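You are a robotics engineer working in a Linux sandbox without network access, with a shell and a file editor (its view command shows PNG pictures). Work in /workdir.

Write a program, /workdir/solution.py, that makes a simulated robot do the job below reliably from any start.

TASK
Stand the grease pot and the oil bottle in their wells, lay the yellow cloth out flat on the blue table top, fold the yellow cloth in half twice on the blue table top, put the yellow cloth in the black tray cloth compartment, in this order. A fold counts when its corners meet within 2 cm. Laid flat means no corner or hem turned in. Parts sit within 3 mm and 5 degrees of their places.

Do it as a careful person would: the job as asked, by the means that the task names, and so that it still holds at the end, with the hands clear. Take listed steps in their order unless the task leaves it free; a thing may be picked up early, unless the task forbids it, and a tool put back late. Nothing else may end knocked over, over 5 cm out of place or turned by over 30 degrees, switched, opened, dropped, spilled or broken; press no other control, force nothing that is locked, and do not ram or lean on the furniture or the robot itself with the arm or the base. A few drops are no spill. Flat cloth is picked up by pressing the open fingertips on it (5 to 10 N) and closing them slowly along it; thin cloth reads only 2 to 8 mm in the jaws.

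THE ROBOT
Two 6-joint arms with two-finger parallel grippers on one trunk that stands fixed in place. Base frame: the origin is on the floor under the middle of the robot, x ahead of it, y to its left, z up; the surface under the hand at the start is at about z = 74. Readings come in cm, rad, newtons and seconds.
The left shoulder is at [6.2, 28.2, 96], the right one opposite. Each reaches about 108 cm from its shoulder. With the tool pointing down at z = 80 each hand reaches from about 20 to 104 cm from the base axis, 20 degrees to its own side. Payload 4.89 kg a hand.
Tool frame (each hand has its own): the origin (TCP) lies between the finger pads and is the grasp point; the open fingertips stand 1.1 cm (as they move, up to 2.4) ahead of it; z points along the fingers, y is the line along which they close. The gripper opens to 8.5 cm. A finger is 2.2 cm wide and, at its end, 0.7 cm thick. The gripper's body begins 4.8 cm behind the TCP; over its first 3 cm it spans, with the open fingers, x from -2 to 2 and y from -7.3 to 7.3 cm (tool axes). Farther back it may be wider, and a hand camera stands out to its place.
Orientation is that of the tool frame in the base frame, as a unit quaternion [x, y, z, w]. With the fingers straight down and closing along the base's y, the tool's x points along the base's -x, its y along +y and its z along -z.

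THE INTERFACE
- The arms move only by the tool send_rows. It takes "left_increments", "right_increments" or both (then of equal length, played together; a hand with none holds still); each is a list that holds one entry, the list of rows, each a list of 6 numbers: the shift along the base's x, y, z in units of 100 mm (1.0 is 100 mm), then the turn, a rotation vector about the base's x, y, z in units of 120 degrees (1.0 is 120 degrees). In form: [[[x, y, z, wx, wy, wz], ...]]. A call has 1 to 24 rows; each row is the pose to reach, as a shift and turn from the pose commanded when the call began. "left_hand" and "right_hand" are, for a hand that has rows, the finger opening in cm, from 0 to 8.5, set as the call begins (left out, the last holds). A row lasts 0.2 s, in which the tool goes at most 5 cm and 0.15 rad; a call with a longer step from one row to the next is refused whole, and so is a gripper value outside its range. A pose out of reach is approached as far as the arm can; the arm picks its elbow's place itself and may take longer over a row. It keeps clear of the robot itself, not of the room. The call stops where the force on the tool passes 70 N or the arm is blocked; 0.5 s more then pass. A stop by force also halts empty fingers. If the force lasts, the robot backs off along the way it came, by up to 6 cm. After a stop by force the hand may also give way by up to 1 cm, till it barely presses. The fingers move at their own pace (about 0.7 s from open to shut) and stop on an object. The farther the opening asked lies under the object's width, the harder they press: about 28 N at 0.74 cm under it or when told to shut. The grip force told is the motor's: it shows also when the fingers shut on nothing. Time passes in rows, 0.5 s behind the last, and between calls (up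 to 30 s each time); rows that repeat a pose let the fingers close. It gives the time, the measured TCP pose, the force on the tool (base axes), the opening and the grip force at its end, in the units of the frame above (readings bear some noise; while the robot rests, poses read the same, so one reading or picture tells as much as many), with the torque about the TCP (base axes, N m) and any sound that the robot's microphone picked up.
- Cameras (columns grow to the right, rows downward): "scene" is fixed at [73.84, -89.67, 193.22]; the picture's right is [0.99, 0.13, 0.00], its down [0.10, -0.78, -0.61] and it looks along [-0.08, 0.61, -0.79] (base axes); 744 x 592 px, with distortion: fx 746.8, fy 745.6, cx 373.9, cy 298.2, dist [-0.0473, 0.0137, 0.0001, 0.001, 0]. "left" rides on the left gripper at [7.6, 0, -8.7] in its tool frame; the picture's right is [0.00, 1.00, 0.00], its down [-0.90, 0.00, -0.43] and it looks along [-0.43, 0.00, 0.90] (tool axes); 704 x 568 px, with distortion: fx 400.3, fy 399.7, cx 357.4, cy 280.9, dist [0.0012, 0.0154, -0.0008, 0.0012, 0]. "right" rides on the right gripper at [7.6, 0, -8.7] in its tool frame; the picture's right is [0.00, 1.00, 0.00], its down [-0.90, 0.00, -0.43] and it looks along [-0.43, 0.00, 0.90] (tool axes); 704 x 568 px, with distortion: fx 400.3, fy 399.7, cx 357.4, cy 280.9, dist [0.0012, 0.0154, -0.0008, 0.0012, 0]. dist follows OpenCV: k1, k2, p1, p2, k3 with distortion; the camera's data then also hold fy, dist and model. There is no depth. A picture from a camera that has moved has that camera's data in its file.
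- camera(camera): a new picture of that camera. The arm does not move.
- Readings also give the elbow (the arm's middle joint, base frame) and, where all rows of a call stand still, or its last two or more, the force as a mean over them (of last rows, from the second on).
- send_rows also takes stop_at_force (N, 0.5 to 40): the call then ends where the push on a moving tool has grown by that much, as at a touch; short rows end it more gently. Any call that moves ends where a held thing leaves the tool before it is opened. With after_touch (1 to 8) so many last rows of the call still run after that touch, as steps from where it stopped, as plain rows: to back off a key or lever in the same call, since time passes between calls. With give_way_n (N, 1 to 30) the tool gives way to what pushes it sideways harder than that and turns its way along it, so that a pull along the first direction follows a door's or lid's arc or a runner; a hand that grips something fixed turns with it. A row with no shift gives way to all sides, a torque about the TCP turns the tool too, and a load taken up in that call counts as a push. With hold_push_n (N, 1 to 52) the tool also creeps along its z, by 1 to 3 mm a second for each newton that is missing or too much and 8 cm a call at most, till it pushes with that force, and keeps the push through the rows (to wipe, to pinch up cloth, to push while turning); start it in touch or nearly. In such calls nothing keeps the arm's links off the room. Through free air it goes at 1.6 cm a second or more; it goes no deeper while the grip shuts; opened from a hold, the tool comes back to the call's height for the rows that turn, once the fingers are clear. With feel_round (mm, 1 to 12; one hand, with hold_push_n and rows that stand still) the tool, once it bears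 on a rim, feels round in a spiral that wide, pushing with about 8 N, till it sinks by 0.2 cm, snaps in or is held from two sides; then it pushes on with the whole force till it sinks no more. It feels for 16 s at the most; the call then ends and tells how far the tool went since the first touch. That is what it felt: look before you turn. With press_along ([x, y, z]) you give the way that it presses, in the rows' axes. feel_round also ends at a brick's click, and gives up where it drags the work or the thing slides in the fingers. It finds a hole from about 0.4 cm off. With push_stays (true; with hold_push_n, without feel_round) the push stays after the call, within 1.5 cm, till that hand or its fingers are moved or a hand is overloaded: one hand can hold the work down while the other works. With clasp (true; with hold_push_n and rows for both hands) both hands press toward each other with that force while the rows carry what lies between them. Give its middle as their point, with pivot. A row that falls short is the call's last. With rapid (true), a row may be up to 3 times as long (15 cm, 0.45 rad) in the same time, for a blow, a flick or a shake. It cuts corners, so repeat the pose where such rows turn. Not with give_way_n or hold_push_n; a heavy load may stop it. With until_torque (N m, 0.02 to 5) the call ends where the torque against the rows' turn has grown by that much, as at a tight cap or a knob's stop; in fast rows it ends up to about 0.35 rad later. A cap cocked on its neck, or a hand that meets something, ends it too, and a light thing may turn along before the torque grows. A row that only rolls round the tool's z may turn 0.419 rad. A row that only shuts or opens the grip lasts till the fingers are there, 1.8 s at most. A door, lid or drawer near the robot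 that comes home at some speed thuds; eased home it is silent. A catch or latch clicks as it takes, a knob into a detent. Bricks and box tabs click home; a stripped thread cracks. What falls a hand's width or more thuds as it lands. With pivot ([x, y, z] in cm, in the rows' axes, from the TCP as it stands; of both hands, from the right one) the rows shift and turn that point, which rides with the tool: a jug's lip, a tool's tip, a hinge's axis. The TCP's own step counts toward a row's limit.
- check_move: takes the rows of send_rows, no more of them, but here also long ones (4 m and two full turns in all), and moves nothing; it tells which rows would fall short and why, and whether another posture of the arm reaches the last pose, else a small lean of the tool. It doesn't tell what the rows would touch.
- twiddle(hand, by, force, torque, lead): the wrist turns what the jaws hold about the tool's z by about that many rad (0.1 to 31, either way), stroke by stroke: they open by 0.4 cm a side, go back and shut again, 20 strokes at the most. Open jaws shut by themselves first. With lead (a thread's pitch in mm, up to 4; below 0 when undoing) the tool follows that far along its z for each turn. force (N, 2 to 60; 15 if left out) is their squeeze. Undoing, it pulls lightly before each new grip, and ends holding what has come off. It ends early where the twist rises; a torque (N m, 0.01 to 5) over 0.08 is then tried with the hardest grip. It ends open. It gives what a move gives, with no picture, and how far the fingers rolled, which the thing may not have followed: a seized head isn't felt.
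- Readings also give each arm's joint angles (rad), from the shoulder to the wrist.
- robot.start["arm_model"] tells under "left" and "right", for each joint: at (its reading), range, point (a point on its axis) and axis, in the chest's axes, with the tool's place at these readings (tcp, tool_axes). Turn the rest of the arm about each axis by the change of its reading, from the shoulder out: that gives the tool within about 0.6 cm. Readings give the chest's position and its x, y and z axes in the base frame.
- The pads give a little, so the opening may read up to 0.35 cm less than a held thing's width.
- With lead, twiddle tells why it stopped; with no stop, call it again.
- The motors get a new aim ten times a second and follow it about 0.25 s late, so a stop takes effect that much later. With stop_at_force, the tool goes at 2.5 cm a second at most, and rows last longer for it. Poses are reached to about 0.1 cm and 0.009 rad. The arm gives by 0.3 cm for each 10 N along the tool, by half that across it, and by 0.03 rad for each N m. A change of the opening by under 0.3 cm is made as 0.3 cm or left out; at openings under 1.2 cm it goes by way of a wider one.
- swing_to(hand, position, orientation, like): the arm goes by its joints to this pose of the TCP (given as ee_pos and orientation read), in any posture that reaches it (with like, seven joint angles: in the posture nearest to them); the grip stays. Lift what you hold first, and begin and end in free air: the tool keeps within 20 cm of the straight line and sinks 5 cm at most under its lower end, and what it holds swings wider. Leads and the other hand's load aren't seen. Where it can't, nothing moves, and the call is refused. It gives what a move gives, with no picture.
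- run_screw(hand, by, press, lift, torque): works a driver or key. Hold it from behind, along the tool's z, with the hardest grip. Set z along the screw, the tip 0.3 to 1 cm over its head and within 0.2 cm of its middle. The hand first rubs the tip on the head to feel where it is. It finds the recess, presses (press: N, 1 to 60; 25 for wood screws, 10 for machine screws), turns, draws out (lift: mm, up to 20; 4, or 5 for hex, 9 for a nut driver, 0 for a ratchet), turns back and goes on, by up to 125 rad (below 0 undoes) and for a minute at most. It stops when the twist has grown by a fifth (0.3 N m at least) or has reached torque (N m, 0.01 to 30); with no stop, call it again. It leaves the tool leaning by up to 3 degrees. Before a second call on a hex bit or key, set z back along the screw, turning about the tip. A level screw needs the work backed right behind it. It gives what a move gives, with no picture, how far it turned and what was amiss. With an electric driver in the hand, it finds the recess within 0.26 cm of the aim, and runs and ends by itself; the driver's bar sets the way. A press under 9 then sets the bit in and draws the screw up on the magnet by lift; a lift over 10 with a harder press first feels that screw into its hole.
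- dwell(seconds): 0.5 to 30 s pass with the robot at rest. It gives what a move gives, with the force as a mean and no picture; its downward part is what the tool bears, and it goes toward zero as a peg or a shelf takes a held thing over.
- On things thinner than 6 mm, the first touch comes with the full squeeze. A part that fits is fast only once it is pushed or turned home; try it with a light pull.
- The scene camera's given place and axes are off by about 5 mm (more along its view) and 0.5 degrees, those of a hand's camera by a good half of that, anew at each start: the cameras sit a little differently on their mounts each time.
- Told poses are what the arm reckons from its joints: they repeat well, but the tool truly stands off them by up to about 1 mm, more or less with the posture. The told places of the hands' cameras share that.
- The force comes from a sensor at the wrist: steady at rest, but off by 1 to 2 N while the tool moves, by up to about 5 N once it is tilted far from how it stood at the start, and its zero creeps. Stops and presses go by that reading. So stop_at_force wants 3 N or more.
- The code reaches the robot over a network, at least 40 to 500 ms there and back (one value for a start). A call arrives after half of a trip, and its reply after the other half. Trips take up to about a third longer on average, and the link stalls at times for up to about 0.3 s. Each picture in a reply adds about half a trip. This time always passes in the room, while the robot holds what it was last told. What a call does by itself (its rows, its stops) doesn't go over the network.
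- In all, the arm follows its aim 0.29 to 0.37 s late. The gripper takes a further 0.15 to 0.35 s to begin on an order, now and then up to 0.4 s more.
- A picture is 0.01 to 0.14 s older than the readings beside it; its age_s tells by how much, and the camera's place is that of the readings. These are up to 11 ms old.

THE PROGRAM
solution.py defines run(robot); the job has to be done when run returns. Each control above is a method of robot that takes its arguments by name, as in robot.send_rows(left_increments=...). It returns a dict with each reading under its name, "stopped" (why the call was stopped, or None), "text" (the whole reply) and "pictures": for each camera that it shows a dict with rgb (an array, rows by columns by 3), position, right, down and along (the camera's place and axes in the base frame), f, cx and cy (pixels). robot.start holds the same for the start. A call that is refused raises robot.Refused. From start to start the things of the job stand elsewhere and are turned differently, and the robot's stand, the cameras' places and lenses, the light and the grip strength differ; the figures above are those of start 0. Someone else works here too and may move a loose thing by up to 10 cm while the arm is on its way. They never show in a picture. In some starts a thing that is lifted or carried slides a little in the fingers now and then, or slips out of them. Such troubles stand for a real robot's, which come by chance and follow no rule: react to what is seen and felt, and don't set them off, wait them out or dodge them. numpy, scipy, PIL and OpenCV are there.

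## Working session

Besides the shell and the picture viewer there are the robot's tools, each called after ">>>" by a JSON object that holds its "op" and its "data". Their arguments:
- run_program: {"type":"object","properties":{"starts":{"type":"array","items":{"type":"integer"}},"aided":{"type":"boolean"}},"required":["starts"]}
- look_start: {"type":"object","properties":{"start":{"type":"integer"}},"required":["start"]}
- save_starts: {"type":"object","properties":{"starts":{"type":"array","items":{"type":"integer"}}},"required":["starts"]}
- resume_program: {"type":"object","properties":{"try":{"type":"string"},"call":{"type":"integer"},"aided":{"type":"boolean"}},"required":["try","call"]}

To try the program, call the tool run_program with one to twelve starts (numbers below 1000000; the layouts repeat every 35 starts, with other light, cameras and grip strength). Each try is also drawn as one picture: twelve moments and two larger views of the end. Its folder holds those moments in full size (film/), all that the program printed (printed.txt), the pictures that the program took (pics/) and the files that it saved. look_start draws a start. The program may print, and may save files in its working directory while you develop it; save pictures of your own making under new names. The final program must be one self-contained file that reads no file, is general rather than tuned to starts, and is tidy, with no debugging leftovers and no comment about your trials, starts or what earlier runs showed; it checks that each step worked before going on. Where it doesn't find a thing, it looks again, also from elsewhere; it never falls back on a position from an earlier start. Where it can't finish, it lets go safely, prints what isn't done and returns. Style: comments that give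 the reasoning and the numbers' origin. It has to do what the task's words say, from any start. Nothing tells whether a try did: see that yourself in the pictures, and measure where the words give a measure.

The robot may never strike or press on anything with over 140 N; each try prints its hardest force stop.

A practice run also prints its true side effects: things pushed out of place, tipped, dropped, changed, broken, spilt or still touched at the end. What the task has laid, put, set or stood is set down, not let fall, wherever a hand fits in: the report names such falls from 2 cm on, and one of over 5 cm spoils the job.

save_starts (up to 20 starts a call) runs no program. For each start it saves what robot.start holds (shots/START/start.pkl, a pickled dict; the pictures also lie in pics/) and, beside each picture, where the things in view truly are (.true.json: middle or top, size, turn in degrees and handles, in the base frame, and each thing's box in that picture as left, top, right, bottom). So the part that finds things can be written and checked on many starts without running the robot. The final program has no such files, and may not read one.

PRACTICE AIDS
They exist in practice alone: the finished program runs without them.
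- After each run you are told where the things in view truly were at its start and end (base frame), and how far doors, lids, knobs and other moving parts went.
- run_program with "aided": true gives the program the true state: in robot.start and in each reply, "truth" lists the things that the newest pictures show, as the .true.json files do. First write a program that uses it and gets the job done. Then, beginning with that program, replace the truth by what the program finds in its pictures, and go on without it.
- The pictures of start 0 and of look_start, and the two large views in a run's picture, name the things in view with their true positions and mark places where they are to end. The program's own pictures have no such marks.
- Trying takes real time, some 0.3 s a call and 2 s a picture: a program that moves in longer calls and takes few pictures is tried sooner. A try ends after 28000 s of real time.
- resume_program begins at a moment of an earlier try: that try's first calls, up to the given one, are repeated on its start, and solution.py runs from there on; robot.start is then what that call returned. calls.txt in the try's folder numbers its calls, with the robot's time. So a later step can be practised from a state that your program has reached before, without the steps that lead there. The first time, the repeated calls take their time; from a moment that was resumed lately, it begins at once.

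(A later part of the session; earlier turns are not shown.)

```bash
cd /workdir; cat dev/e_cloth.py
```

```text
# ---------------------------------------------------------------------------
# Laying the cloth out. It is taken by two corners, hung up taut, and drawn
# down onto the table towards the robot. Where a grip was no true corner, the
# cloth still opens further and shows more corners for the next round.
# ---------------------------------------------------------------------------

CLOTH_SIDE = 31.3  # as it lies, from top views
CLOTH_Z = TABLE_Z + 0.15
EMPTY = 0.085  # shut jaws read under this; one layer reads 0.12 or more
CORNER_GAP = 2.6


def cloth_in(bench, shot, near, size=70, z=CLOTH_Z):
    """The cloth's outline in the shot, or None. The bounds keep the cork top and the bottle out."""
    view = TopView(shot, near, size, z, 10)
    mask = view.hued(*YELLOW) & view.within(bench.low - 4, bench.high - [0, 1.5])
    patches = view.patches(cv2.morphologyEx(mask.astype(np.uint8), cv2.MORPH_OPEN, disc(1)), 60, join=0.4)
    return patches[0] if patches else None


def find_cloth(bench, near, height=46, z=CLOTH_Z):
    """The cloth's whole outline, seen from nearly straight above."""
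    middle = (bench.low + bench.high) / 2
    elsewhere = [middle + offset for offset in ((0, -10), (-12, 15), (15, 10), (0, -25))]
    for attempt in range(7):
        # The picture reaches less far towards the robot than past the fingers.
        shot = bench.look(bench.nearer(near), near - [height / 20, 0], height)
        cloth = cloth_in(bench, shot, near, 90 if attempt else 70, z)
        if cloth is not None and cloth.whole and dist(cloth.middle, near) < 8:
            return cloth
        if cloth is None:
            near, height = elsewhere[attempt % len(elsewhere)], 58
        else:
            near, height = cloth.box.mean(0), height if cloth.whole else min(height + 7, 62)
    raise Trouble("the cloth is not to be seen in full")


def lies_as_seen(bench, hand, cloth, xy):
    """Whether the hand's camera shows no bare table round xy where the outline has cloth."""
    view = TopView(bench.shoot(hand), xy, 30, CLOTH_Z, 4)
    expected = np.zeros(view.seen.shape, np.uint8)
    cv2.fillPoly(expected, [np.round((cloth.outline - view.origin) * view.scale)[:, ::-1].astype(np.int32)], 1)
    margin = 2.5 if cloth.area < 0.8 * CLOTH_SIDE**2 and not is_neat(cloth) else 1.0  # a heap hides table behind it
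    return np.sum((cv2.erode(expected, disc(margin * view.scale)) > 0) & view.hued(185, 230, 0.1)) < 5 * view.scale**2


def evenly(outline, step=0.1):
    """The outline, anticlockwise, in equal steps."""
    ring = outline if cv2.contourArea(outline.astype(np.float32), True) > 0 else outline[::-1]
    ring = np.mean([np.roll(ring, k, axis=0) for k in (-1, 0, 1)], axis=0)
    ring = np.vstack([ring, ring[:1]])
    along = np.r_[0, np.cumsum(np.linalg.norm(np.diff(ring, axis=0), axis=1))]
    marks = np.arange(0, along[-1], step)
    return np.column_stack([np.interp(marks, along, column) for column in ring.T])


def line_through(points):
    """A point on the best line, its direction (from the first point to the last), and the scatter."""
    middle = points.mean(0)
    _, spreads, axes = np.linalg.svd(points - middle, full_matrices=False)
    return middle, axes[0] * np.sign(axes[0] @ (points[-1] - points[0])), spreads[1] / np.sqrt(len(points))


def crossing(a, b):
    """Where two lines from line_through meet."""
    return a[0] + a[1] * ((b[0] - a[0]) @ left_of(b[1])) / (a[1] @ left_of(b[1]))


class Corner(NamedTuple):
    tip: np.ndarray
    inwards: np.ndarray
    doubt: float  # about 1 for a true corner lying flat, 5 or more for a fold


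def corners_of(cloth):
    """The outline's pointed places. A true corner has straight hems at right angles and a sharp tip."""
    ring = evenly(cloth.outline)
    back, ahead = (np.roll(ring, k, axis=0) - ring for k in (20, -20))
    angles = (np.arctan2(back[:, 1], back[:, 0]) - np.arctan2(ahead[:, 1], ahead[:, 0])) % (2 * np.pi)
    corners = []
    for k in np.flatnonzero(angles < 2.45):
        if angles[k] > np.take(angles, range(k - 18, k + 19), mode="wrap").min():
            continue
        hems = [line_through(np.take(ring, k + way * np.arange(5, 36), axis=0, mode="wrap")) for way in (-1, 1)]
        angle = np.arccos(np.clip(hems[0][1] @ hems[1][1], -1, 1))
        blunt = dist(crossing(*hems), ring[k]) if 0.3 < angle < 2.7 else 1.5
        doubt = np.linalg.norm([(angle - np.pi / 2) / 0.14, blunt / 0.22, hems[0][2] / 0.06, hems[1][2] / 0.06])
        corners.append(Corner(ring[k], unit(unit(back[k]) + unit(ahead[k])), float(doubt)))
    # Any bulge will do where no corner can be had.
    for k in np.flatnonzero(angles < 3.1):
        if all(dist(ring[k], corner.tip) > 4 for corner in corners):
            corners.append(Corner(ring[k], unit(left_of(ahead[k] - back[k])), 12.0))
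    return sorted(corners, key=lambda corner: corner.doubt)


class Quadrangle:
    """The four straight sides that fit an outline, and how far it falls short of each corner and strays from each side."""

    def __init__(self, patch):
        ring, lines, dents = evenly(patch.outline), [], []
        box = patch.box if cv2.contourArea(patch.box.astype(np.float32), True) > 0 else patch.box[::-1]
        marks = [np.argmin(np.linalg.norm(ring - corner, axis=1)) for corner in box]
        for a, b in zip(marks, np.roll(marks, -1)):
            points = np.take(ring, np.arange(a, a + max((b - a) % len(ring), 24)), axis=0, mode="wrap")
            points = points[len(points) // 12:-len(points) // 12]
            lines.append(line_through(points))
            dents.append(np.abs((points - lines[-1][0]) @ left_of(lines[-1][1])).max())
        self.corners = np.array([crossing(lines[k - 1], lines[k]) for k in range(4)])  # anticlockwise
        self.middle, self.dents = self.corners.mean(0), np.array(dents)
        self.sides = np.linalg.norm(np.roll(self.corners, -1, axis=0) - self.corners, axis=1)
        self.missing = np.array([max(-patch.depth_of(corner), 0) for corner in self.corners])

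    def facing(self, way):
        """The corners, anticlockwise from the right end of the side that faces this way."""
        sides = np.roll(self.corners, -1, axis=0) - self.corners
        return np.roll(self.corners, -np.argmax([unit(side) @ left_of(way) for side in sides]), axis=0)


def is_neat(cloth):
    return cloth.area > 0.88 * cloth.width * cloth.length


def unevenness(cloth):
    """1 or less where the cloth lies flat: all of it shows, with straight hems and pointed corners."""
    if cloth.area < 0.9 * CLOTH_SIDE**2 or not is_neat(cloth):
        return np.inf
    quad = Quadrangle(cloth)
    log('QUAD', round(cloth.area), quad.sides.round(1), quad.missing.round(1), quad.dents.round(1), 'shear %.1f' % ((dist(*quad.corners[::2]) - dist(*quad.corners[1::2])) / 1.41), own_offsets(quad.corners))  # DEV
    return max(quad.missing.max() / 0.7, quad.dents.max() / 0.7, (CLOTH_SIDE - quad.sides.min()) / 1.0)


def closing_along(direction, prefer):
    """The yaw nearest to prefer at which the jaws close along direction."""
    return prefer + wrap(heading(direction) - np.pi / 2 - prefer, np.pi)


def tips_short(gap):
    """How far open fingertips stand behind shut ones; the fingers swing on 5.7 cm links."""
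    return 5.7 - np.sqrt(5.7**2 - max(gap / 2 - 0.5, 0)**2)


def on_table(hand, xy, yaw):
    """A pinching pose; to reach far it leans only so that both fingertips still touch."""
    p = within_reach(hand, pose(xy, TABLE_Z, yaw), towards(yaw), most=0.5)
    lean = np.linalg.norm(p[4:])
    return raised(p, 1.1 * np.sin(lean))


def press_on(body, grips, gap, push):
    """Sets the open fingertips down and presses with push newtons."""
    lows = {hand: raised(p, -tips_short(gap)) for hand, p in grips.items()}
    body.move({hand: raised(p, 1.5) for hand, p in lows.items()}, speed=3)
    body.move({hand: raised(p, -1) for hand, p in lows.items()}, speed=0.5, stop_at_force=4)
    body.stay(list(grips), 2, hold_push_n=push)


def hover(bench, cloth, grips, gap):
    """Takes the hands over their grips; tells whether the cloth still lies there."""
    bench.travel({hand: raised(p, 10) for hand, p in grips.items()}, dict.fromkeys(grips, gap))
    return all(lies_as_seen(bench, hand, cloth, p[:2]) for hand, p in grips.items())


def holding(body, hands):
    return [hand for hand in hands if body.gap(hand) > EMPTY]


def shut_on_cloth(body, hands):
    """Shuts the pressing fingers; if one hand comes up empty, all let go."""
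    body.set_jaws(dict.fromkeys(hands, 0))
    if min(map(body.squeeze, hands)) < 15:  # the fingertips stick on the table short of the full squeeze
        body.move({hand: raised(body.at(hand), 0.2) for hand in hands})
        body.stay(hands, 4)
    log('PINCH', [(body.gap(hand), body.squeeze(hand)) for hand in hands])  # DEV
    if len(holding(body, hands)) < len(hands):
        body.set_jaws(dict.fromkeys(hands, 2.5))
        return False
    return True


def passable(bench, ways, margin=1.0):
    """Whether the hands' poses are all in reach and clear of the room and of each other."""
    return (all(Arm(hand, p).fits and bench.room(hand, p) > margin for hand, way in ways.items() for p in way)
            and (len(ways) == 1 or min(map(clearance, ways["left"], ways["right"])) > margin))


def pinch_at(corner, partner):
    """Where a corner is pinched, and the line along which the jaws close.

    A pinch creases the cloth for good, and near a tip nothing weighs the crease
    down. So the ridge is raised well inside, along the hem that leads to the partner.
    """
    V = DEV['v']
    if corner.doubt > 4:
        return corner.tip + 3.0 * corner.inwards, corner.inwards
    deep, along = sorted((towards(heading(corner.inwards) + turn) for turn in (-np.pi / 4, np.pi / 4)),
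                         key=lambda hem: hem @ (partner.tip - corner.tip))
    return corner.tip + V['along'] * along + V['deep'] * deep, along if V.get('cross') else deep


class Lay:
    """The way by which two grips hang the cloth up and lay it down, with the hands abreast."""

    HEIGHT = 34  # the hanging cloth is off the table

    def __init__(self, bench, cloth, corners, styles):
        """styles gives for each hand the half turns of its wrist, and how far its jaws are askew to the corner."""
        # Nearer in, the wrists crowd each other.
        self.middle_x = max(bench.low[0] + 23, 59)
        self.tray_side = bench.tray.point([TRAY_LOW, (TRAY_HIGH[0], TRAY_LOW[1])])[:, 1].min()
        across = unit(corners[0].tip - corners[1].tip)
        self.way = np.sign(left_of(across) @ (cloth.middle - corners[0].tip))  # along x, with the gripped hem leading
        inwards = left_of(across) * self.way
        if DEV['v'].get('flip'): self.way *= -1
        self.turn = wrap(np.pi / 2 - heading(across))
        self.grips, self.yaws = {}, {}
        for hand, corner, partner, (half_turns, skew) in zip(HANDS, corners, corners[::-1], styles):
            xy, closing = pinch_at(corner, partner)
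            yaw = closing_along(closing, half_turns * np.pi)
            self.grips[hand] = on_table(hand, xy, yaw + skew)
            # In the air the ridges are turned to lie along the line between the hands.
            self.yaws[hand] = yaw + wrap(heading(across if DEV['v'].get('cross') else inwards) - heading(closing), np.pi) + self.turn
        self.width = dist(*(p[:2] for p in self.grips.values()))
        self.cost = abs(self.turn) + 4 * sum(abs(skew) for _, skew in styles) + sum(
            0.3 * abs(p[3] - Arm(hand, p).bearing) + 0.5 * abs(self.yaws[hand] + SIDE[hand] * np.pi / 2)
            + 3 * np.linalg.norm(p[4:]) for hand, p in self.grips.items())

    def middle_y(self, width):
        """The fold that follows needs some room between the cloth and the tray."""
        return self.tray_side - max(22.75, width / 2 + 8)

    def abreast(self, width, stations):
        """Both hands' poses at these (way gone past the middle, height, lean), so far apart."""
        return {hand: [within_reach(hand, pose((self.middle_x + self.way * gone, self.middle_y(width) + SIDE[hand] * width / 2),
                                               TABLE_Z + z, self.yaws[hand], (self.way * lean, 0)))
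                       for gone, z, lean in stations] for hand in HANDS}

    def up(self):
        start = np.mean([p[:2] for p in self.grips.values()], axis=0)
        end, ways = np.array([self.middle_x - 10 * self.way, self.middle_y(self.width)]), {hand: [] for hand in HANDS}
        for share in np.linspace(0, 1, 9)[1:]:
            turned = np.clip((share - 0.25) / 0.75, 0, 1)
            across = towards(np.pi / 2 - self.turn * (1 - turned)) * (self.width / 2 - min(0.5, 2 * share))
            for hand, grip in self.grips.items():
                ways[hand].append(within_reach(hand, pose(
                    start + turned * (end - start) + SIDE[hand] * across, TABLE_Z + self.HEIGHT * min(1, 1.6 * share),
                    grip[3] + turned * (self.yaws[hand] - grip[3]))))
        return ways

    def down(self, width):
        V = DEV['v']; hang = 31.3 - V['deep'] - V['gap'] / 2 * (not V.get('cross'))
        first = [(-20, hang + 3, 0), (-17, hang - 1, 0), (-4, hang / 2, -0.3 * (V['end'] == 'flat'))]
        return self.abreast(width, first + {
            'back': [(8, 4.5, 0), (11, V['deep'] - 0.5, 0), (12.3 - V['deep'], 0.8, 0), (9, 0.8, 0)],
            'plain': [(6, 4, 0), (10, 0.8, 0)],
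            'lean': [(6, 5, 0.5), (10, 2.5, 0.5), (11, 1.0, 0.5)],
            'flat': [(4, 7, -0.6), (10, 3, -0.9), (13, 1.6, -0.9)],
            'higher': [(6, 7, 0), (11, 5, 0), (12, 4.5, 0)],
            'high': [(6, 4.5, 0), (11, 3.5, 0), (12, 2.8, 0)]}[V['end']])

    def possible(self, bench):
        return (all(bench.room(hand, p, DEV['v']['gap']) > 0.1 and Arm(hand, p).fits for hand, p in self.grips.items())
                and clearance(*self.grips.values()) > 1 and passable(bench, self.down(31.3 - 2 * DEV['v']['along'])) and passable(bench, self.up()))


def plan_lay(bench, cloth, tried):
    """The lay by the likeliest pair of neighbouring corners that the hands can take. tried holds pairs of places."""
    pairs = []
    for a, b in itertools.combinations(corners_of(cloth)[:14], 2):
        span = dist(a.tip, b.tip)
        again = sum(all(min(dist(corner.tip, xy) for xy in places) < 3.5 for corner in (a, b)) for places in tried)
        if span > 12:
            doubt = np.log(max(a.doubt, 1.5) * max(b.doubt, 1.5))
            pairs.append((doubt - min(span, 31) / 20 + 2 * (span > CLOTH_SIDE + 1.5) + 1.2 * again, a, b))
    for cost, a, b in sorted(pairs, key=lambda pair: pair[0]):
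        styles = list(itertools.product((-1, 0, 1), (-0.5, 0, 0.5)))
        lays = [Lay(bench, cloth, order, both) for order in ((a, b), (b, a)) for both in itertools.product(styles, repeat=2)]
        for lay in sorted(lays, key=lambda lay: lay.cost):
            if lay.possible(bench):
                log('PAIR', round(cost, 2), [(c.tip.round(1).tolist(), round(c.doubt, 1), nearest_own(c.tip)) for c in (a, b)], round(lay.turn, 1))  # DEV
                return lay
    return None


def spread(bench, lay):
    """Hangs the pinched cloth up, draws it taut and lays it down; gives the places where it was let go."""
    body = bench.body; V = DEV['v']
    body.follow(lay.up(), speed=3)
    if len(holding(body, HANDS)) == 2 and not V.get('slack'):
        body.follow(lay.abreast(lay.width, [(-10, lay.HEIGHT, 0)]), speed=3)
        body.follow(lay.abreast(40, [(-10, lay.HEIGHT, 0)]), speed=0.5, stop_at_force=3.5)
    width = dist(*(body.at(hand)[:2] for hand in HANDS)) - (V['slack'] - 1 if V.get('slack') else 0.8)  # slack, so that the hem is not stretched
    log('TAUT', round(width + 0.8, 1), round(lay.width, 1), lay.way, [body.gap(hand) for hand in HANDS])  # DEV
    hands, down = holding(body, HANDS), lay.down(width)
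    if len(hands) == 1:  # the other has lost its hold: this one lays the cloth down alone, clear of the tray
        hand = hands[0]
        bench.travel({other(hand): PARK[other(hand)]})
        down = {hand: lay.down(0)[hand]}
    if hands:
        body.move({hand: way[0] for hand, way in down.items()}, speed=2)
        body.follow({hand: way[1:3] for hand, way in down.items()}, speed=2.5)
        body.follow({hand: way[3:] for hand, way in down.items()}, speed=1.2)
        body.picture(hands[0], 'held')  # DEV
        ahead = np.r_[lay.way, 0, 0, 0, 0, 0]
        if V['end'] in ('back', 'plain'):
            body.move({hand: raised(way[-1], -1.5) for hand, way in down.items()}, speed=0.4, stop_at_force=4)
            body.stay(hands, 2, dict.fromkeys(hands, 1.3))
            body.stay(hands, 2, hold_push_n=4)
            body.stay(hands, 4, dict.fromkeys(hands, V['gap'] + 0.5), hold_push_n=4)
            body.move({hand: body.at(hand) + 3 * ahead for hand in hands}, speed=0.7, hold_push_n=4)
            body.move({hand: raised(body.at(hand), 6) for hand in hands})
        else:
            body.set_jaws(dict.fromkeys(hands, 2 if V['end'] == 'flat' else 4))
            body.follow({hand: [raised(body.at(hand), z) + 3 * ahead for z in (0.5, 6)] for hand in hands}, speed=2)
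        body.picture(hands[0], 'released')  # DEV
    return [way[-1][:2] for way in down.values()]


def lay_flat(bench, near):
    """Lays the cloth out; gives its outline."""
    body, tried, unmoved = bench.body, [], None
    gap = DEV['v']['gap']; flat = 0
    for round_ in range(8):
        cloth = find_cloth(bench, near)
        log('CLOTH', round(cloth.area), cloth_truth(), [(round(c.doubt, 1), nearest_own(c.tip)) for c in corners_of(cloth) if c.doubt != 12])  # DEV
        near = cloth.middle
        unevenness(cloth); flat += cloth.area > 800
        if flat == 3 or round_ == 7:
            return cloth
        lay = plan_lay(bench, cloth, tried)
        if lay is None:
            raise Trouble("no two corners of the cloth can be reached")
        if not hover(bench, cloth, lay.grips, gap) and (unmoved is None or dist(unmoved, near) > 1):
            unmoved = near
            continue
        press_on(body, lay.grips, gap, 6)
        if shut_on_cloth(body, HANDS):
            tried = [spread(bench, lay)]
            near = np.mean(tried[0], axis=0) - [11 * lay.way, 0]
        else:
            tried.append([p[:2] for p in lay.grips.values()])
    raise Trouble("the cloth does not come to lie flat")
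```

```bash
cd /workdir; cat dev/f_fold.py; cat dev/dbg.py; cat dev/r6.py
```

```text
# ---------------------------------------------------------------------------
# Folding. The cloth is pinched along the line of the fold and lifted, so that
# both halves hang side by side with their corners together; then it is drawn
# down onto the table, crease first.
# ---------------------------------------------------------------------------

HALF = CLOTH_SIDE / 2


def drape(grips, ends, way, hang, lean):
    """The poses by which grips lay down a cloth that hangs so far under them, moving along way to ends (x, y, yaw)."""
    stations = [(hang + 7, hang + 2.5, 0), (hang + 5, hang - 0.3, 0), (hang + 1.4, hang - 2.5, 0.1),
                (0.4 * hang, 0.45 * hang, 0.7), (1.5, 2.7, 1), (0, 1.5, 1)]  # way left, height, share of the lean
    return {hand: [within_reach(hand, p) for p in [raised(grip, hang + 2.5)] + [
        pose(ends[hand][:2] - back * way, TABLE_Z + z, ends[hand][2], -share * lean * way) for back, z, share in stations]]
        for hand, grip in grips.items()}


def askew(ways, lean):
    """How far the fingers lean off their way at the end of a drape, for the sake of reach."""
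    return max(dist(poses[-1][4:], lean) for poses in ways.values())


def lay_down(body, ways, way, opening):
    """Follows the poses from drape and draws the fingers off the crease; tells whether they held it to the end."""
    body.move({hand: poses[0] for hand, poses in ways.items()}, speed=1.5)
    body.move({hand: poses[1] for hand, poses in ways.items()}, speed=2)
    body.stay(list(ways), 3)  # the cloth stops swinging
    body.follow({hand: poses[2:] for hand, poses in ways.items()}, speed=1.5)
    held = len(holding(body, ways)) == len(ways)
    body.set_jaws(dict.fromkeys(ways, opening))
    body.follow({hand: [body.at(hand) + [*(out * way), up, 0, 0, 0] for out, up in ((4, 0.7), (4.7, 8))] for hand in ways}, speed=2)
    return held


def beside_tray(bench, along, away):
    """The place so far along the tray from the compartment's middle, and so far from its right wall."""
    return bench.tray.point((along, TRAY_LOW[1] - away))


def fold_across(bench, cloth):
    """The first fold, with both hands; gives where the folded cloth should lie, or None if nothing was folded."""
    body, gap = bench.body, 3.5
    far_right, far_left, near_left, near_right = Quadrangle(cloth).facing(bench.tray.axes[0])
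    hems = {"left": (far_left + near_left) / 2, "right": (far_right + near_right) / 2}
    line = unit(hems["left"] - hems["right"])
    # 4.5 cm in from the side hems, the crease sags no more between the hands than beside them.
    grips = {hand: on_table(hand, hems[hand] - SIDE[hand] * 4.5 * line, closing_along(left_of(line), -SIDE[hand] * np.pi / 2))
             for hand in HANDS}
    width = dist(*(p[:2] for p in grips.values()))
    plans = []
    for along, turn, sign, lean in itertools.product(range(-15, 16, 5), (0, -0.3, -0.6), DEV['signs'], (0.7, 0.5)):
        middle, way = beside_tray(bench, along, 22.75), towards(bench.tray.turn + turn)
        # The fingers end 1.6 cm inside the crease.
        ends = {hand: [*(middle + sign * (HALF / 2 - 1.6) * way + SIDE[hand] * width / 2 * left_of(way)),
                       closing_along(way, grips[hand][3])] for hand in HANDS}
        ways = drape(grips, ends, sign * way, HALF - gap / 2, lean)
        swept = np.array([middle + sign * x * way + y * left_of(way) for x in (-15, 8) for y in (-HALF, HALF)])
        if np.all((swept > bench.low) & (swept < bench.high - 8)) and bench.tray.clearance(swept).min() > 1 and passable(bench, ways):
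            cost = abs(along) / 10 + 8 * askew(ways, -sign * lean * way) + 3 * abs(turn) - 6 * lean + 1.5 * (sign != DEV['signs'][0])
            plans.append((cost, middle, sign * way, ways, (along, turn, sign, lean)))
    if not plans:
        raise Trouble("the first fold is out of reach")
    _, middle, way, ways, what = min(plans, key=lambda plan: plan[0])
    log('FOLD1 plan', what, [np.round(w[-1][4:], 2).tolist() for w in ways.values()], [p[4:].round(2).tolist() for p in grips.values()])  # DEV
    if not hover(bench, cloth, grips, gap):
        return None
    press_on(body, grips, gap, 6)
    if not shut_on_cloth(body, HANDS):
        return None
    lay_down(body, ways, way, 1.4)
    return middle


def gather(body, grips, widest, narrowest, step):
    """Closes the fingers step by step while they keep pressing, so that they drag both layers."""
    press_on(body, grips, widest, 7)
    for gap in np.linspace(widest, narrowest, int(np.ceil((widest - narrowest) / step)) + 1)[1:]:
        body.stay(list(grips), 2, dict.fromkeys(grips, gap), hold_push_n=7)


def fold_along(bench, cloth):
    """The second fold, with one hand; gives where the packet should lie, or None if nothing was folded."""
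    body, gap, first = bench.body, 8.0, 4.0
    across = bench.tray.axes[1]
    quad = Quadrangle(cloth)
    corners = quad.facing(across)
    line = unit(corners[:2].mean(0) - corners[2:].mean(0))
    # The half that lands on top falls 0.8 cm short; the grip allows for it.
    xy = quad.middle - 0.4 * line
    for along, hand in itertools.product((0, -5, 5, -10), HANDS):
        grips = {hand: on_table(hand, xy, closing_along(line, 0))}
        nose = beside_tray(bench, along, 15.2)  # room for the fingers that are to take it from there
        ends = {hand: [*(nose - 4 * across), closing_along(across, 0)]}
        ways = drape(grips, ends, across, HALF - (gap + first) / 2 + 0.3, 0.6)
        if passable(bench, ways) and not grips[hand][4:].any() and askew(ways, -0.6 * across) < 0.05:
            break
    else:
        raise Trouble("the second fold is out of reach")
    log('FOLD2 plan', along, hand)  # DEV
    bench.travel({other(hand): PARK[other(hand)]})
    if not hover(bench, cloth, grips, gap):
        return None
    # Two strokes heap up a ridge so tall that the inner layer is gripped too.
    gather(body, grips, gap, gap - first, 1.3)
    body.move({hand: raised(body.at(hand), 1.5)})
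    body.set_jaws({hand: gap})
    gather(body, grips, gap, 1.5, 1.3)
    if shut_on_cloth(body, [hand]):
        lay_down(body, ways, across, 1.8)
    return nose - HALF / 2 * across


# ---------------------------------------------------------------------------
# Putting the packet away. Pinched from above it would open, so one hand pins
# it while the other slides a finger under its folded edge, the nose; by that
# it is drawn over the tray's wall.
# ---------------------------------------------------------------------------

BITE = 3.6  # how far the fingers reach over and under the nose


def take_by_nose(bench, cloth):
    """Grips the packet's nose with the left hand; gives the way in which the nose points, or None."""
    body, lean, gap, pin_gap = bench.body, 0.85, 3.0, 5.0
    quad = Quadrangle(cloth)
    corners = quad.facing(bench.tray.axes[1])
    out = -left_of(unit(corners[1] - corners[0]))
    offsets = cloth.outline - quad.middle
    nose = quad.middle + out * np.max(offsets[np.abs(offsets @ left_of(out)) < 1.5] @ out)
    pin = within_reach("right", pose(nose - 6 * out, TABLE_Z, closing_along(left_of(out), heading(out)), 0.3 * out))

    def wedge(inside, z=TABLE_Z, aside=0.0):
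        """The pose with the lower finger's outer edge so far under the nose, at height z."""
        reach, short = gap / 2 + 0.7, tips_short(gap)
        return pose(nose + aside * left_of(out) - (inside + reach * np.cos(lean) + short * np.sin(lean)) * out,
                    z + reach * np.sin(lean) - short * np.cos(lean), closing_along(out, 0), -lean * out)

    bench.travel({"right": raised(pin, 10), "left": wedge(-4, TABLE_Z + 8)}, {"right": pin_gap, "left": gap})
    if not lies_as_seen(bench, "left", cloth, nose):
        return None
    body.move({"right": raised(pin, 3 - tips_short(pin_gap))})
    body.move({"right": raised(pin, -1.5)}, speed=0.5, stop_at_force=4)
    body.stay(["right"], 2, hold_push_n=4, push_stays=True)
    body.move({"left": wedge(-2, TABLE_Z + 1)})
    body.move({"left": wedge(-2, TABLE_Z - 1)}, speed=0.5, stop_at_force=3)
    z = body.at("left")[2] - wedge(-2, 0)[2] + 0.05
    # Sawing from side to side, the finger works its way under the nose instead of pushing it.
    body.follow({"left": [wedge(-2, z)] + [wedge(inside, z, 0.9 * (-1)**k * (0 < k < 12))
                                           for k, inside in enumerate(np.linspace(-0.7, BITE, 13))]}, speed=0.5)
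    body.set_jaws({"left": 1.5})
    body.set_jaws({"left": 0})
    log('WEDGED', body.gap('left'), body.squeeze('left'))  # DEV
    bench.travel({"right": PARK["right"]})
    return out


def draw_into_tray(bench, out):
    """Draws the packet by its raised nose over the wall, with its open corners trailing, and lets go."""
    body, across, tail = bench.body, bench.tray.axes[1], HALF - BITE
    start = body.at("left")
    yaw = closing_along(across, start[3])
    stations = [(4, 5, 0.85), (1 - tail, 5, 0.85), (-1 - tail, 4.5, 0.8), (-2.85 - tail, 1.9, 0.7)]  # from the wall, height, lean
    body.follow({"left": [start + [*(0.3 * out), 1.5, 0, 0, 0], pose(start[:2] + 3 * out, TABLE_Z + 5, start[3], start[4:])]
                 + [pose(beside_tray(bench, 0, away), TABLE_Z + z, yaw, -lean * across) for away, z, lean in stations]}, speed=1)
    body.picture('left', 'down'); stack('down')  # DEV
    body.set_jaws({"left": 2.5})
    off = body.at("left") + [*(1.5 * across), 0.5, 0, 0, 0]
    backwards = np.r_[-axes_of(off)[:, 2], 0, 0, 0]
    body.follow({"left": [off, off + 5 * backwards, raised(off + 6 * backwards, 5)]}, speed=1)
# ---- development only -------------------------------------------------------
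import os, pickle, time
_T0 = time.time(); _N = [0]; TRUTH = {}; DEV = {}
def START(): return int(os.getcwd().split('start')[-1].split('_')[0])
def _remember(reply):
    for t in reply.get('truth') or []: TRUTH[t['name']] = t
def cloth_truth():
    c = TRUTH.get('yellow cloth')
    return None if c is None else (c['own_corners'], c['lies_open'], c['top_z'])
def corner_gaps():
    c = np.array(TRUTH['yellow cloth']['own_corners'])
    return {f'{i}{j}': round(dist(c[i], c[j]), 1) for i in range(4) for j in range(i + 1, 4)}
_LOG = open('log.txt', 'w')
def log(*a): print(*a, file=_LOG, flush=True)
_print = print
def print(*a, **k):
    if 'file' not in k: _print(*a, file=_LOG, flush=True)
    _print(*a, **k)
_send, _picture = Body.send, Body.picture
def send(self, rows, jaws=None, **options):
    _send(self, rows, jaws, **options)
    L = self.readings; _N[0] += 1
    s = ' | '.join(f"{h[0]} {np.round(self.at(h), 2).tolist()} F{L[h+'_contact_force']} g{L[h+'_finger_gap']}/{L[h+'_grasp_force']}" for h in rows)
    log(f"   #{_N[0]} [{time.time()-_T0:5.0f}] t={L['time_s']} n={len(next(iter(rows.values())))} {jaws or ''} {options or ''} {s}", (L['stopped'] or '')[:110])
    extra = [l for l in L['text'].split('\n') if not l.startswith(('time_s', 'left_', 'right_', 'chest', 'left joints', 'right joints', 'truth')) and l.strip() and l != L['stopped']]
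    extra = [l for l in extra if not l.startswith('stops so far')]
    if extra: log('      TEXT:', ' / '.join(extra)[:500])
def picture(self, camera, tag=''):
    r = self.robot.camera(camera=camera); _N[0] += 1
    TRUTH.pop('yellow cloth', None); _remember(r)
    P = r['pictures'][camera]
    rec = dict(pic={k: v for k, v in P.items() if k != 'rgb'}, png=cv2.imencode('.png', np.asarray(P['rgb'], np.uint8))[1], truth=r.get('truth'), reply={k: v for k, v in self.readings.items() if k not in ('pictures', 'truth', 'text')})
    if 'bench' in DEV and camera in HANDS: rec['mount'] = DEV['bench'].mounts[camera]; rec['bench'] = dict(low=DEV['bench'].low, high=DEV['bench'].high, tray=DEV['bench'].tray and vars(DEV['bench'].tray))
    if not tag:
        import inspect
        tag = '-'.join(f.function for f in inspect.stack()[1:5] if f.function not in ('shoot', 'look', 'view', 'run', '<module>', '<dictcomp>', '<listcomp>'))
    pickle.dump(rec, open(f'p{_N[0]:03d}_{camera}_{tag}.pkl', 'wb'))
    log(f'   #{_N[0]} PIC {camera} {tag}', cloth_truth() or '')
    return P
Body.send, Body.picture = send, picture
def nearest_own(xy):
    c = cloth_truth()
    if c is None: return None
    d = [dist(p[:2], xy) for p in c[0]]; k = int(np.argmin(d))
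    return f'{k}:{d[k]:.1f}'
def restore(robot, run):
    "the bench as it was in an earlier try"
    import glob
    body = Body(robot); body.readings = robot.dwell(seconds=0.5); bench = Bench(body); DEV['bench'] = bench
    for h in HANDS:
        d = pickle.load(open(sorted(glob.glob(f'/workdir/runs/{run}/p*_{h}_*.pkl'))[-1], 'rb')); bench.mounts[h] = d['mount']
    bench.low, bench.high = d['bench']['low'], d['bench']['high']; bench.tray = Tray(d['bench']['tray']['origin'], d['bench']['tray']['turn'])
    for p in PARTS: bench.posts[p.name] = (bench.tray.point(p.well), p.width / 2, TRAY_FLOOR + p.height)
    return bench
def stage(f, *a):
    try: return f(*a)
    except Exception:
        import traceback; log(traceback.format_exc()); print('EXC', traceback.format_exc()[-90:])
def own_offsets(quad):
    "true corners against the fitted quadrangle: distance and height"
    c = np.array(cloth_truth()[0]); out = []
    for q in quad:
        k = int(np.argmin(np.linalg.norm(c[:, :2] - q, axis=1))); out.append(f'{k}:{dist(c[k, :2], q):.1f}/{c[k, 2] - 74.1:.1f}')
    return ' '.join(out)
def stack(tag):
    if not cloth_truth(): return
    c = np.array(cloth_truth()[0]); m = c.mean(0); xy = max(dist(p[:2], q[:2]) for p in c for q in c)
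    log('STACK', tag, '3d', max(corner_gaps().values()), 'xy', round(xy, 1), [(k, (c[k] - [m[0], m[1], 74.1]).round(1).tolist()) for k in DEV.get('order', range(4))])
def shape(tag, cloth):
    q = Quadrangle(cloth); log('SHAPE', tag, round(cloth.area), q.sides.round(1), q.missing.round(1), q.dents.round(1), q.middle.round(1))
def own(): return np.array(TRUTH['yellow cloth']['own_corners'])
def see(bench, tag):
    cloth = find_cloth(bench, np.array([59, -12.])); q = Quadrangle(cloth)
    print(tag, round(cloth.area), q.missing.round(1), q.dents.round(1), own_offsets(q.corners)); return cloth, q
def run(robot):
    bench = restore(robot, f'030_start{START()}'); body = bench.body; X = np.array([1.0, 0])
    cloth, q = see(bench, 'before'); fr, fl, nl, nr = q.facing(X); C = dict(left=fl, right=fr)
    def P(d, z, side=1.0): return {h: pose(C[h] + d * X - [0, SIDE[h] * side], TABLE_Z + z, -SIDE[h] * np.pi / 2) for h in HANDS}
    def go(L, speed): body.follow({h: [p[h] for p in L] for h in HANDS}, speed=speed)
    bench.travel(P(-5, 6), dict.fromkeys(HANDS, 0))
    for h in HANDS: body.picture(h, 'a')
    go([P(-5, 0.6)], 1); go([P(-0.3, 0.5)], 0.7); body.move(P(-0.3, -1), speed=0.4, stop_at_force=5); body.picture('left', 'pressed'); print(own()[:2].tolist())
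    go([P(-0.3, 3), P(-5, 6)], 2)
    for h in HANDS: body.picture(h, 'b')
    cloth, q = see(bench, 'pressed'); fr, fl, nl, nr = q.facing(X); C = dict(left=fl, right=fr)
    # tent: outer fingers on the hem, close part way, open again
    for gap, less in ((3.6, 2.4), (3.6, 1.5)):
        bench.travel(P(-0.6 - gap / 2, 5), dict.fromkeys(HANDS, gap)); go([P(-2.5 - gap / 2, 1), P(-2.5 - gap / 2, 0.4), P(-0.55 - gap / 2, 0.35)], 0.8)
        body.move(P(-0.55 - gap / 2, -1.5), speed=0.4, stop_at_force=4); body.stay(HANDS, 2, hold_push_n=6)
        body.stay(HANDS, 3, dict.fromkeys(HANDS, less), hold_push_n=6)
        for h in HANDS: body.picture(h, 'tent')
        body.stay(HANDS, 3, dict.fromkeys(HANDS, gap), hold_push_n=6); go([P(-0.6 - gap / 2, 3), P(-5, 6)], 2)
        for h in HANDS: body.picture(h, 'c')
        cloth, q = see(bench, f'tent{less}'); fr, fl, nl, nr = q.facing(X); C = dict(left=fl, right=fr)
```

```bash
cd /workdir; cat dev/b_vision.py dev/c_bench.py
```

```text
# ---------------------------------------------------------------------------
# Seeing. All measuring is done with the hands' cameras, in top views: pictures
# redrawn as they fall on a level plane of known height.
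# ---------------------------------------------------------------------------

TABLE_Z = 74.0
CAMERA_AT = np.array([7.6, 0.0, -8.7])  # tool frame
SIGHT = unit([-0.21, 0.0, 0.98])        # middle of the picture's part above the fingers


def viewpoint(hand, xy, height, yaw=0.0):
    """A pose from which the hand's camera, so high over the table, looks at xy."""
    target = np.append(xy, TABLE_Z)
    outwards = unit(target[:2] - ARM_FOOT[:2] * [1, SIDE[hand]])
    for angle in np.arange(0, 0.9, 0.05):
        p = pose((0, 0), 0, yaw, angle * outwards)
        tool = axes_of(p)
        ray = tool @ SIGHT
        p[:3] = target + ray * height / ray[2] - tool @ CAMERA_AT + TIP * tool[:, 2]
        if Arm(hand, p).stretch <= LONGEST - 1:
            break
    return p


class Shot:
    """A hand camera's picture with its geometry."""

    def __init__(self, picture, hand_pose, gap, mount):
        self.rgb = np.asarray(picture["rgb"], np.uint8)
        self.told_axes = np.array([picture["right"], picture["down"], picture["along"]], float)
        self.told_place = np.array(picture["position"], float)
        self.lens = np.array([[picture["f"], 0, picture["cx"]], [0, picture["fy"], picture["cy"]], [0, 0, 1]])
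        self.distortion = np.array(picture["dist"], float)
        self.remount(mount)
        self.free = self.past_fingers(hand_pose, gap)

    def remount(self, mount):
        """Allows for the camera's true seat: a shift and a turn in its own axes."""
        self.place = self.told_place + mount[:3] @ self.told_axes
        self.axes = cv2.Rodrigues(mount[3:])[0] @ self.told_axes

    def pixels(self, points):
        x, y, depth = np.moveaxis((np.asarray(points) - self.place) @ self.axes.T, -1, 0)
        x, y = (np.clip(v / np.maximum(depth, 1e-3), -3, 3) for v in (x, y))
        k1, k2, p1, p2, k3 = self.distortion
        r2 = x * x + y * y
        swell = 1 + r2 * (k1 + r2 * (k2 + r2 * k3))
        bent = np.stack([x * swell + 2 * p1 * x * y + p2 * (r2 + 2 * x * x),
                         y * swell + 2 * p2 * x * y + p1 * (r2 + 2 * y * y)], axis=-1)
        return bent * self.lens.diagonal()[:2] + self.lens[:2, 2]

    def on_level(self, pixels, z):
        """Where the pixels' rays meet the height z."""
        flat = cv2.undistortPoints(np.asarray(pixels, float).reshape(-1, 1, 2), self.lens, self.distortion)[:, 0]
        rays = np.column_stack([flat, np.ones(len(flat))]) @ self.axes
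        return (self.place + rays * ((z - self.place[2]) / rays[:, 2:]))[:, :2]

    def past_fingers(self, hand_pose, gap):
        """The pixels that the hand itself does not cover, from slightly generous boxes round its parts."""
        inner = gap / 2 - 0.3
        parts = [[(x, y, z) for x in (-3.9, 3.9) for y in (-4.5, 4.5) for z in (-6.0, -8)]]
        for side in (-1, 1):
            parts.append([(x, side * y, z) for x in (-1.4, 1.4) for y in (inner, inner + 1.8) for z in (2.6 - gap / 7, -3)])
            parts.append([(x, side * y, z) for x in (-2.0, 2.0) for y, z in
                          ((inner, -2.4), (inner + 2.2, -2.0), (7.2, -6), (2.0, -6))])
        free = np.ones(self.rgb.shape[:2], np.uint8)
        for corners in parts:
            outline = self.pixels(tcp_of(hand_pose) + np.array(corners) @ axes_of(hand_pose).T)
            cv2.fillConvexPoly(free, cv2.convexHull(outline.astype(np.int32)), 0)
        return free


class TopView:
    """A square of a shot as it falls on the height z; rows run along x, columns along y."""

    def __init__(self, shot, middle, size, z, scale):
        self.shot, self.scale = shot, scale
        self.origin = np.asarray(middle, float) - size / 2
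        steps = np.arange(int(size * scale)) / scale
        x, y = np.meshgrid(self.origin[0] + steps, self.origin[1] + steps, indexing="ij")
        where = shot.pixels(np.dstack([x, y, np.full(x.shape, z)])).astype(np.float32)
        smooth = cv2.GaussianBlur(shot.rgb.astype(np.float32) / 255, (0, 0), 0.7)
        self.rgb = cv2.remap(smooth, where, None, cv2.INTER_LINEAR, borderMode=cv2.BORDER_REPLICATE)
        self.seen = cv2.remap(shot.free, where, None, cv2.INTER_NEAREST) > 0
        self.hue, self.colour, self.light = cv2.split(cv2.cvtColor(self.rgb, cv2.COLOR_RGB2HSV))
        self.x, self.y = x, y

    def hued(self, low, high, colour, light=0.12):
        """The places whose hue lies from low to high degrees, at this saturation or more."""
        return self.seen & ((self.hue - low) % 360 < high - low) & (self.colour > colour) & (self.light > light)

    def within(self, low, high):
        return (self.x > low[0]) & (self.x < high[0]) & (self.y > low[1]) & (self.y < high[1])

    def patches(self, mask, least, join=0.0):
        """The patches of mask of at least this area, largest first; gaps narrower than join are bridged."""
        mask = mask.astype(np.uint8)
        if join:
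            mask = cv2.morphologyEx(mask, cv2.MORPH_CLOSE, disc(join / 2 * self.scale))
        hidden = cv2.dilate((~self.seen).astype(np.uint8), disc(2), borderValue=1)
        found = [Patch(self.origin + c[:, 0, ::-1] / self.scale, not hidden[c[:, 0, 1], c[:, 0, 0]].any())
                 for c in cv2.findContours(mask, cv2.RETR_EXTERNAL, cv2.CHAIN_APPROX_NONE)[0]
                 if cv2.contourArea(c) >= least * self.scale**2]
        return sorted(found, key=lambda patch: -patch.area)


def disc(radius):
    return cv2.getStructuringElement(cv2.MORPH_ELLIPSE, (2 * int(radius) + 1,) * 2)


class Patch:
    """An outline on the level of a top view; whole tells that none of it is out of sight."""

    def __init__(self, outline, whole=True):
        self.outline, self.whole = np.asarray(outline, float), whole
        self.points = self.outline.astype(np.float32)
        moments = cv2.moments(self.points)
        self.area = moments["m00"]
        self.middle = np.array([moments["m10"], moments["m01"]]) / max(self.area, 1e-9)
        self.box = cv2.boxPoints(cv2.minAreaRect(self.points)).astype(float)
        self.width, self.length = sorted(dist(self.box[1], corner) for corner in self.box[[0, 2]])

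    def depth_of(self, xy):
        """How far inside the outline xy lies."""
        return cv2.pointPolygonTest(self.points, (float(xy[0]), float(xy[1])), True)


# ---------------------------------------------------------------------------
# The bench: the blue top, the tray on it, and how the cameras truly sit.
# The tray's measures were taken from top views; x runs from its wells to its
# cloth compartment, and the origin is the middle of its CLOTH label.
# ---------------------------------------------------------------------------

TOP_SIZE = np.array([69.0, 72.4])
TRAY_FLOOR, TRAY_RIM = TABLE_Z + 0.4, TABLE_Z + 3.0
TRAY_LOW, TRAY_HIGH = np.array([-17.7, -10.75]), np.array([11.3, 10.75])
COMPARTMENT = np.array([21.6, 20.6])
LABEL_SIZES = {"CLOTH": (7.1, 2.1), "GREASE": (4.4, 1.4)}
GREASE_LABEL = np.array([-14.35, 7.62])
YELLOW = (33, 68, 0.33, 0.15)  # hue from, hue to, least saturation, least brightness


def labels_in(shot, near, size=44):
    """The middles of the tray's CLOTH and GREASE labels, if the shot shows both in full."""
    view = TopView(shot, near, size, TRAY_FLOOR, 16)
    ground = cv2.morphologyEx(cv2.blur(view.light, (5, 5)), cv2.MORPH_OPEN, np.ones((53, 53), np.uint8))
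    white = view.seen & (view.colour < 0.3) & (view.light > 1.6 * ground)
    slips = [p for p in view.patches(white, 3, join=0.3) if p.whole]
    like = [[p.box.mean(0) for p in slips if abs(p.length - length) < 0.35 and abs(p.width - width) < 0.3]
            for length, width in LABEL_SIZES.values()]
    for pair in itertools.product(*like):
        if abs(dist(*pair) - np.linalg.norm(GREASE_LABEL)) < 0.5:
            return np.array(pair)
    return None


class Tray:
    def __init__(self, origin, turn):
        self.origin, self.turn = origin, turn
        self.axes = np.array([towards(turn), left_of(towards(turn))])

    @classmethod
    def from_labels(cls, labels):
        """The GREASE label, next to the wells, gives the place; both give the turn."""
        turn = wrap(heading(labels[1] - labels[0]) - heading(GREASE_LABEL))
        return cls(labels[1] - cls(np.zeros(2), turn).point(GREASE_LABEL), turn)

    def point(self, xy):
        return self.origin + np.asarray(xy) @ self.axes

    def clearance(self, xy):
        """How far outside the tray the points xy lie."""
        local = (np.asarray(xy) - self.origin) @ self.axes.T
        return np.max(np.maximum(TRAY_LOW - local, local - TRAY_HIGH), axis=-1)


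def fit_mounts(sightings):
    """Each camera's true seat, the tray, and the worst misfit, from (hand, shot, labels) taken from several sides.

    A seat is off by about 0.25 cm and 0.005 rad (robot data); an arm by 0.05 cm.
    """
    pixels = [shot.pixels(np.column_stack([labels, [TRAY_FLOOR] * 2])) for _, shot, labels in sightings]
    usual = np.tile([0.25, 0.25, 0.45, 0.005, 0.005, 0.005], 2)

    def unpack(guess):
        return dict(zip(HANDS, (guess[:12] * usual).reshape(2, 6))), Tray(guess[12:14], guess[14])

    def misfit(guess):
        (mounts, tray), errors = unpack(guess), [guess[:12]]
        for (hand, shot, _), seen in zip(sightings, pixels):
            shot.remount(mounts[hand])
            errors.append((shot.on_level(seen, TRAY_FLOOR) - tray.point([(0, 0), GREASE_LABEL])).ravel() / 0.05)
        return np.concatenate(errors)

    first = Tray.from_labels(sightings[0][2])
    best = least_squares(misfit, np.r_[np.zeros(12), first.origin, first.turn], loss="soft_l1").x
    return *unpack(best), np.abs(misfit(best)[12:]).max() * 0.05


def blue_top_in(shots):
    """The blue top's least and greatest x and y, and the middle of the tray on it; None if not all is seen."""
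    views = [TopView(shot, (70, -10), 130, TABLE_Z, 4) for shot in shots]
    blue_votes = 0
    for view in views:
        # Against the top's own colourfulness, since a camera's cast can tint greys blue.
        bluish, chroma = view.hued(185, 230, 0.1), view.colour * view.light
        blue_votes = blue_votes + (bluish & (chroma > (0.35 * np.percentile(chroma[bluish], 80) if bluish.any() else 1)))
    voters = np.sum([view.seen for view in views], axis=0)
    blue = blue_votes > voters / 2.5
    tops = view.patches(cv2.morphologyEx(blue.astype(np.uint8), cv2.MORPH_OPEN, np.ones((11, 11), np.uint8)), 1500)
    if not tops:
        return None
    low, high = tops[0].outline.min(0), tops[0].outline.max(0)
    if np.abs(high - low - TOP_SIZE).max() > 3:
        return None
    rest = (voters > 0) & view.within(low, high) & ~blue & ~np.any([view.hued(*YELLOW) & (view.light > 0.4) for view in views], axis=0)
    trays = view.patches(cv2.morphologyEx(rest.astype(np.uint8), cv2.MORPH_OPEN, disc(10)), 300)
    return (low, high, trays[0].middle) if trays else None


# Out of the other arm's way and of its camera's sight.
PARK = {hand: pose((35, 52 * SIDE[hand]), TABLE_Z + 38, 0.3 * SIDE[hand]) for hand in HANDS}
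TRAVEL_Z = TABLE_Z + 12  # over the tallest thing on the top, the bottle in its well


def other(hand):
    return HANDS[hand == "left"]


class Bench:
    """What the robot knows of the room, and the moves through free air that depend on it."""

    def __init__(self, body):
        self.body = body
        self.mounts = {hand: np.zeros(6) for hand in HANDS}
        self.low = self.high = self.tray = None
        self.posts = {}  # upright things by name: (xy, radius, top)

    def room(self, hand, p, gap=None, but=None):
        """The least gap between an arm at pose p and the room; with gap, its fingers count too."""
        balls = Arm(hand, p).balls()
        least = min(np.min(self.high[0] - balls[:, 0] - balls[:, 3]), np.min(balls[:, 2] - balls[:, 3] - TABLE_Z))
        if gap is not None:
            balls = np.vstack([balls, fingers_at(p, gap)])
        blocks = [(np.linalg.norm(balls[:, :2] - xy, axis=1) - radius, top)
                  for name, (xy, radius, top) in self.posts.items() if name != but]
        for aside, top in blocks + [(self.tray.clearance(balls[:, :2]), TRAY_RIM)]:
            least = min(least, np.min(np.hypot(np.maximum(aside, 0), np.maximum(balls[:, 2] - top, 0)) - balls[:, 3]))
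        return float(least)

    def ways_to(self, goals):
        """Each hand's poses up, across and down to its goal, and the least gap between the arms on the way."""
        ways = {}
        for hand in HANDS:
            now = self.body.at(hand)
            ends = [raised(p, max(TRAVEL_Z - p[2], 0)) for p in (now, goals.get(hand, now))]
            across = [within_reach(hand, p) for p in between(*ends, 8)[:-1]]
            ways[hand] = [ends[0], *across, ends[1], goals[hand]] if hand in goals else [now] * 10
        return {hand: ways[hand] for hand in goals}, min(map(clearance, ways["left"], ways["right"]))

    def travel(self, goals, jaws=None):
        """Takes empty hands to their goals. Where the arms would meet, they first go aside."""
        if self.ways_to(goals)[1] < 1.5:
            for hand in sorted(HANDS, key=lambda hand: hand in goals):
                if hand not in goals or self.ways_to(goals)[1] < 1.5:
                    self.body.follow(self.ways_to({hand: PARK[hand]})[0])
        if not self.body.follow(self.ways_to(goals)[0], jaws=jaws) and not self.body.move(goals, 2, jaws):
            raise Trouble("an arm is held up on its way")

    def shoot(self, hand):
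        return Shot(self.body.picture(hand), self.body.at(hand), self.body.gap(hand), self.mounts[hand])

    def look(self, hand, xy, height, yaw=0.0):
        self.travel({hand: viewpoint(hand, xy, height, yaw), other(hand): PARK[other(hand)]}, {hand: OPEN})
        return self.shoot(hand)

    def nearer(self, xy):
        return min(HANDS, key=lambda hand: dist(xy, ARM_FOOT[:2] * [1, SIDE[hand]]))

    def survey(self):
        """Finds the blue top from high up, with more views till all of it is seen; gives the tray's rough middle."""
        shots = []
        for x, spread in ((39, 26), (60, 24), (34, 38), (72, 36)):
            self.travel({hand: viewpoint(hand, (x, spread * SIDE[hand] - 6), 62) for hand in HANDS}, dict.fromkeys(HANDS, OPEN))
            shots += [self.shoot(hand) for hand in HANDS]
            found = blue_top_in(shots)
            if found:
                self.low, self.high, tray_middle = found
                return tray_middle
        raise Trouble("the blue top with the tray is not to be seen")

    def calibrate(self):
        """Fits the cameras' seats to the tray's labels, seen from several sides and heights."""
        for _ in range(3):
            near, sightings = self.survey(), []
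            for hand in HANDS:
                bearing = Arm(hand, pose(near, TRAVEL_Z)).bearing
                for turn, height in ((-1.9, 34), (-0.8, 46), (0.0, 30), (0.9, 42), (1.9, 32)):
                    shot = self.look(hand, near, height, bearing + turn)
                    labels = labels_in(shot, near)
                    if labels is not None:
                        near = labels.mean(0)
                        sightings.append((hand, shot, labels))
            if all(sum(seen[0] == hand for seen in sightings) >= 3 for hand in HANDS):
                mounts, tray, worst = fit_mounts(sightings)
                log('CALIB', len(sightings), tray.origin.round(2), round(tray.turn, 3), round(worst, 2), self.low.round(1), self.high.round(1))  # DEV
                if worst < 0.25:  # else the tray was moved meanwhile
                    self.mounts, self.tray = mounts, tray
                    return
        raise Trouble("the tray's labels are not to be made out")

    def find_tray(self, hand, yaw=0.0):
        """Measures the tray anew, since it stands loose; gives the shot."""
        near = self.tray.point(GREASE_LABEL / 2)
        for height, turn in ((30, 0), (42, 0), (48, 1.0), (48, -1.0)):
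            shot = self.look(hand, near, height, turn or yaw)
            labels = labels_in(shot, near)
            if labels is not None:
                self.tray = Tray.from_labels(labels)
                return shot
            if height == 42:
                near = self.survey()
        raise Trouble("the tray's labels are not to be made out")
```

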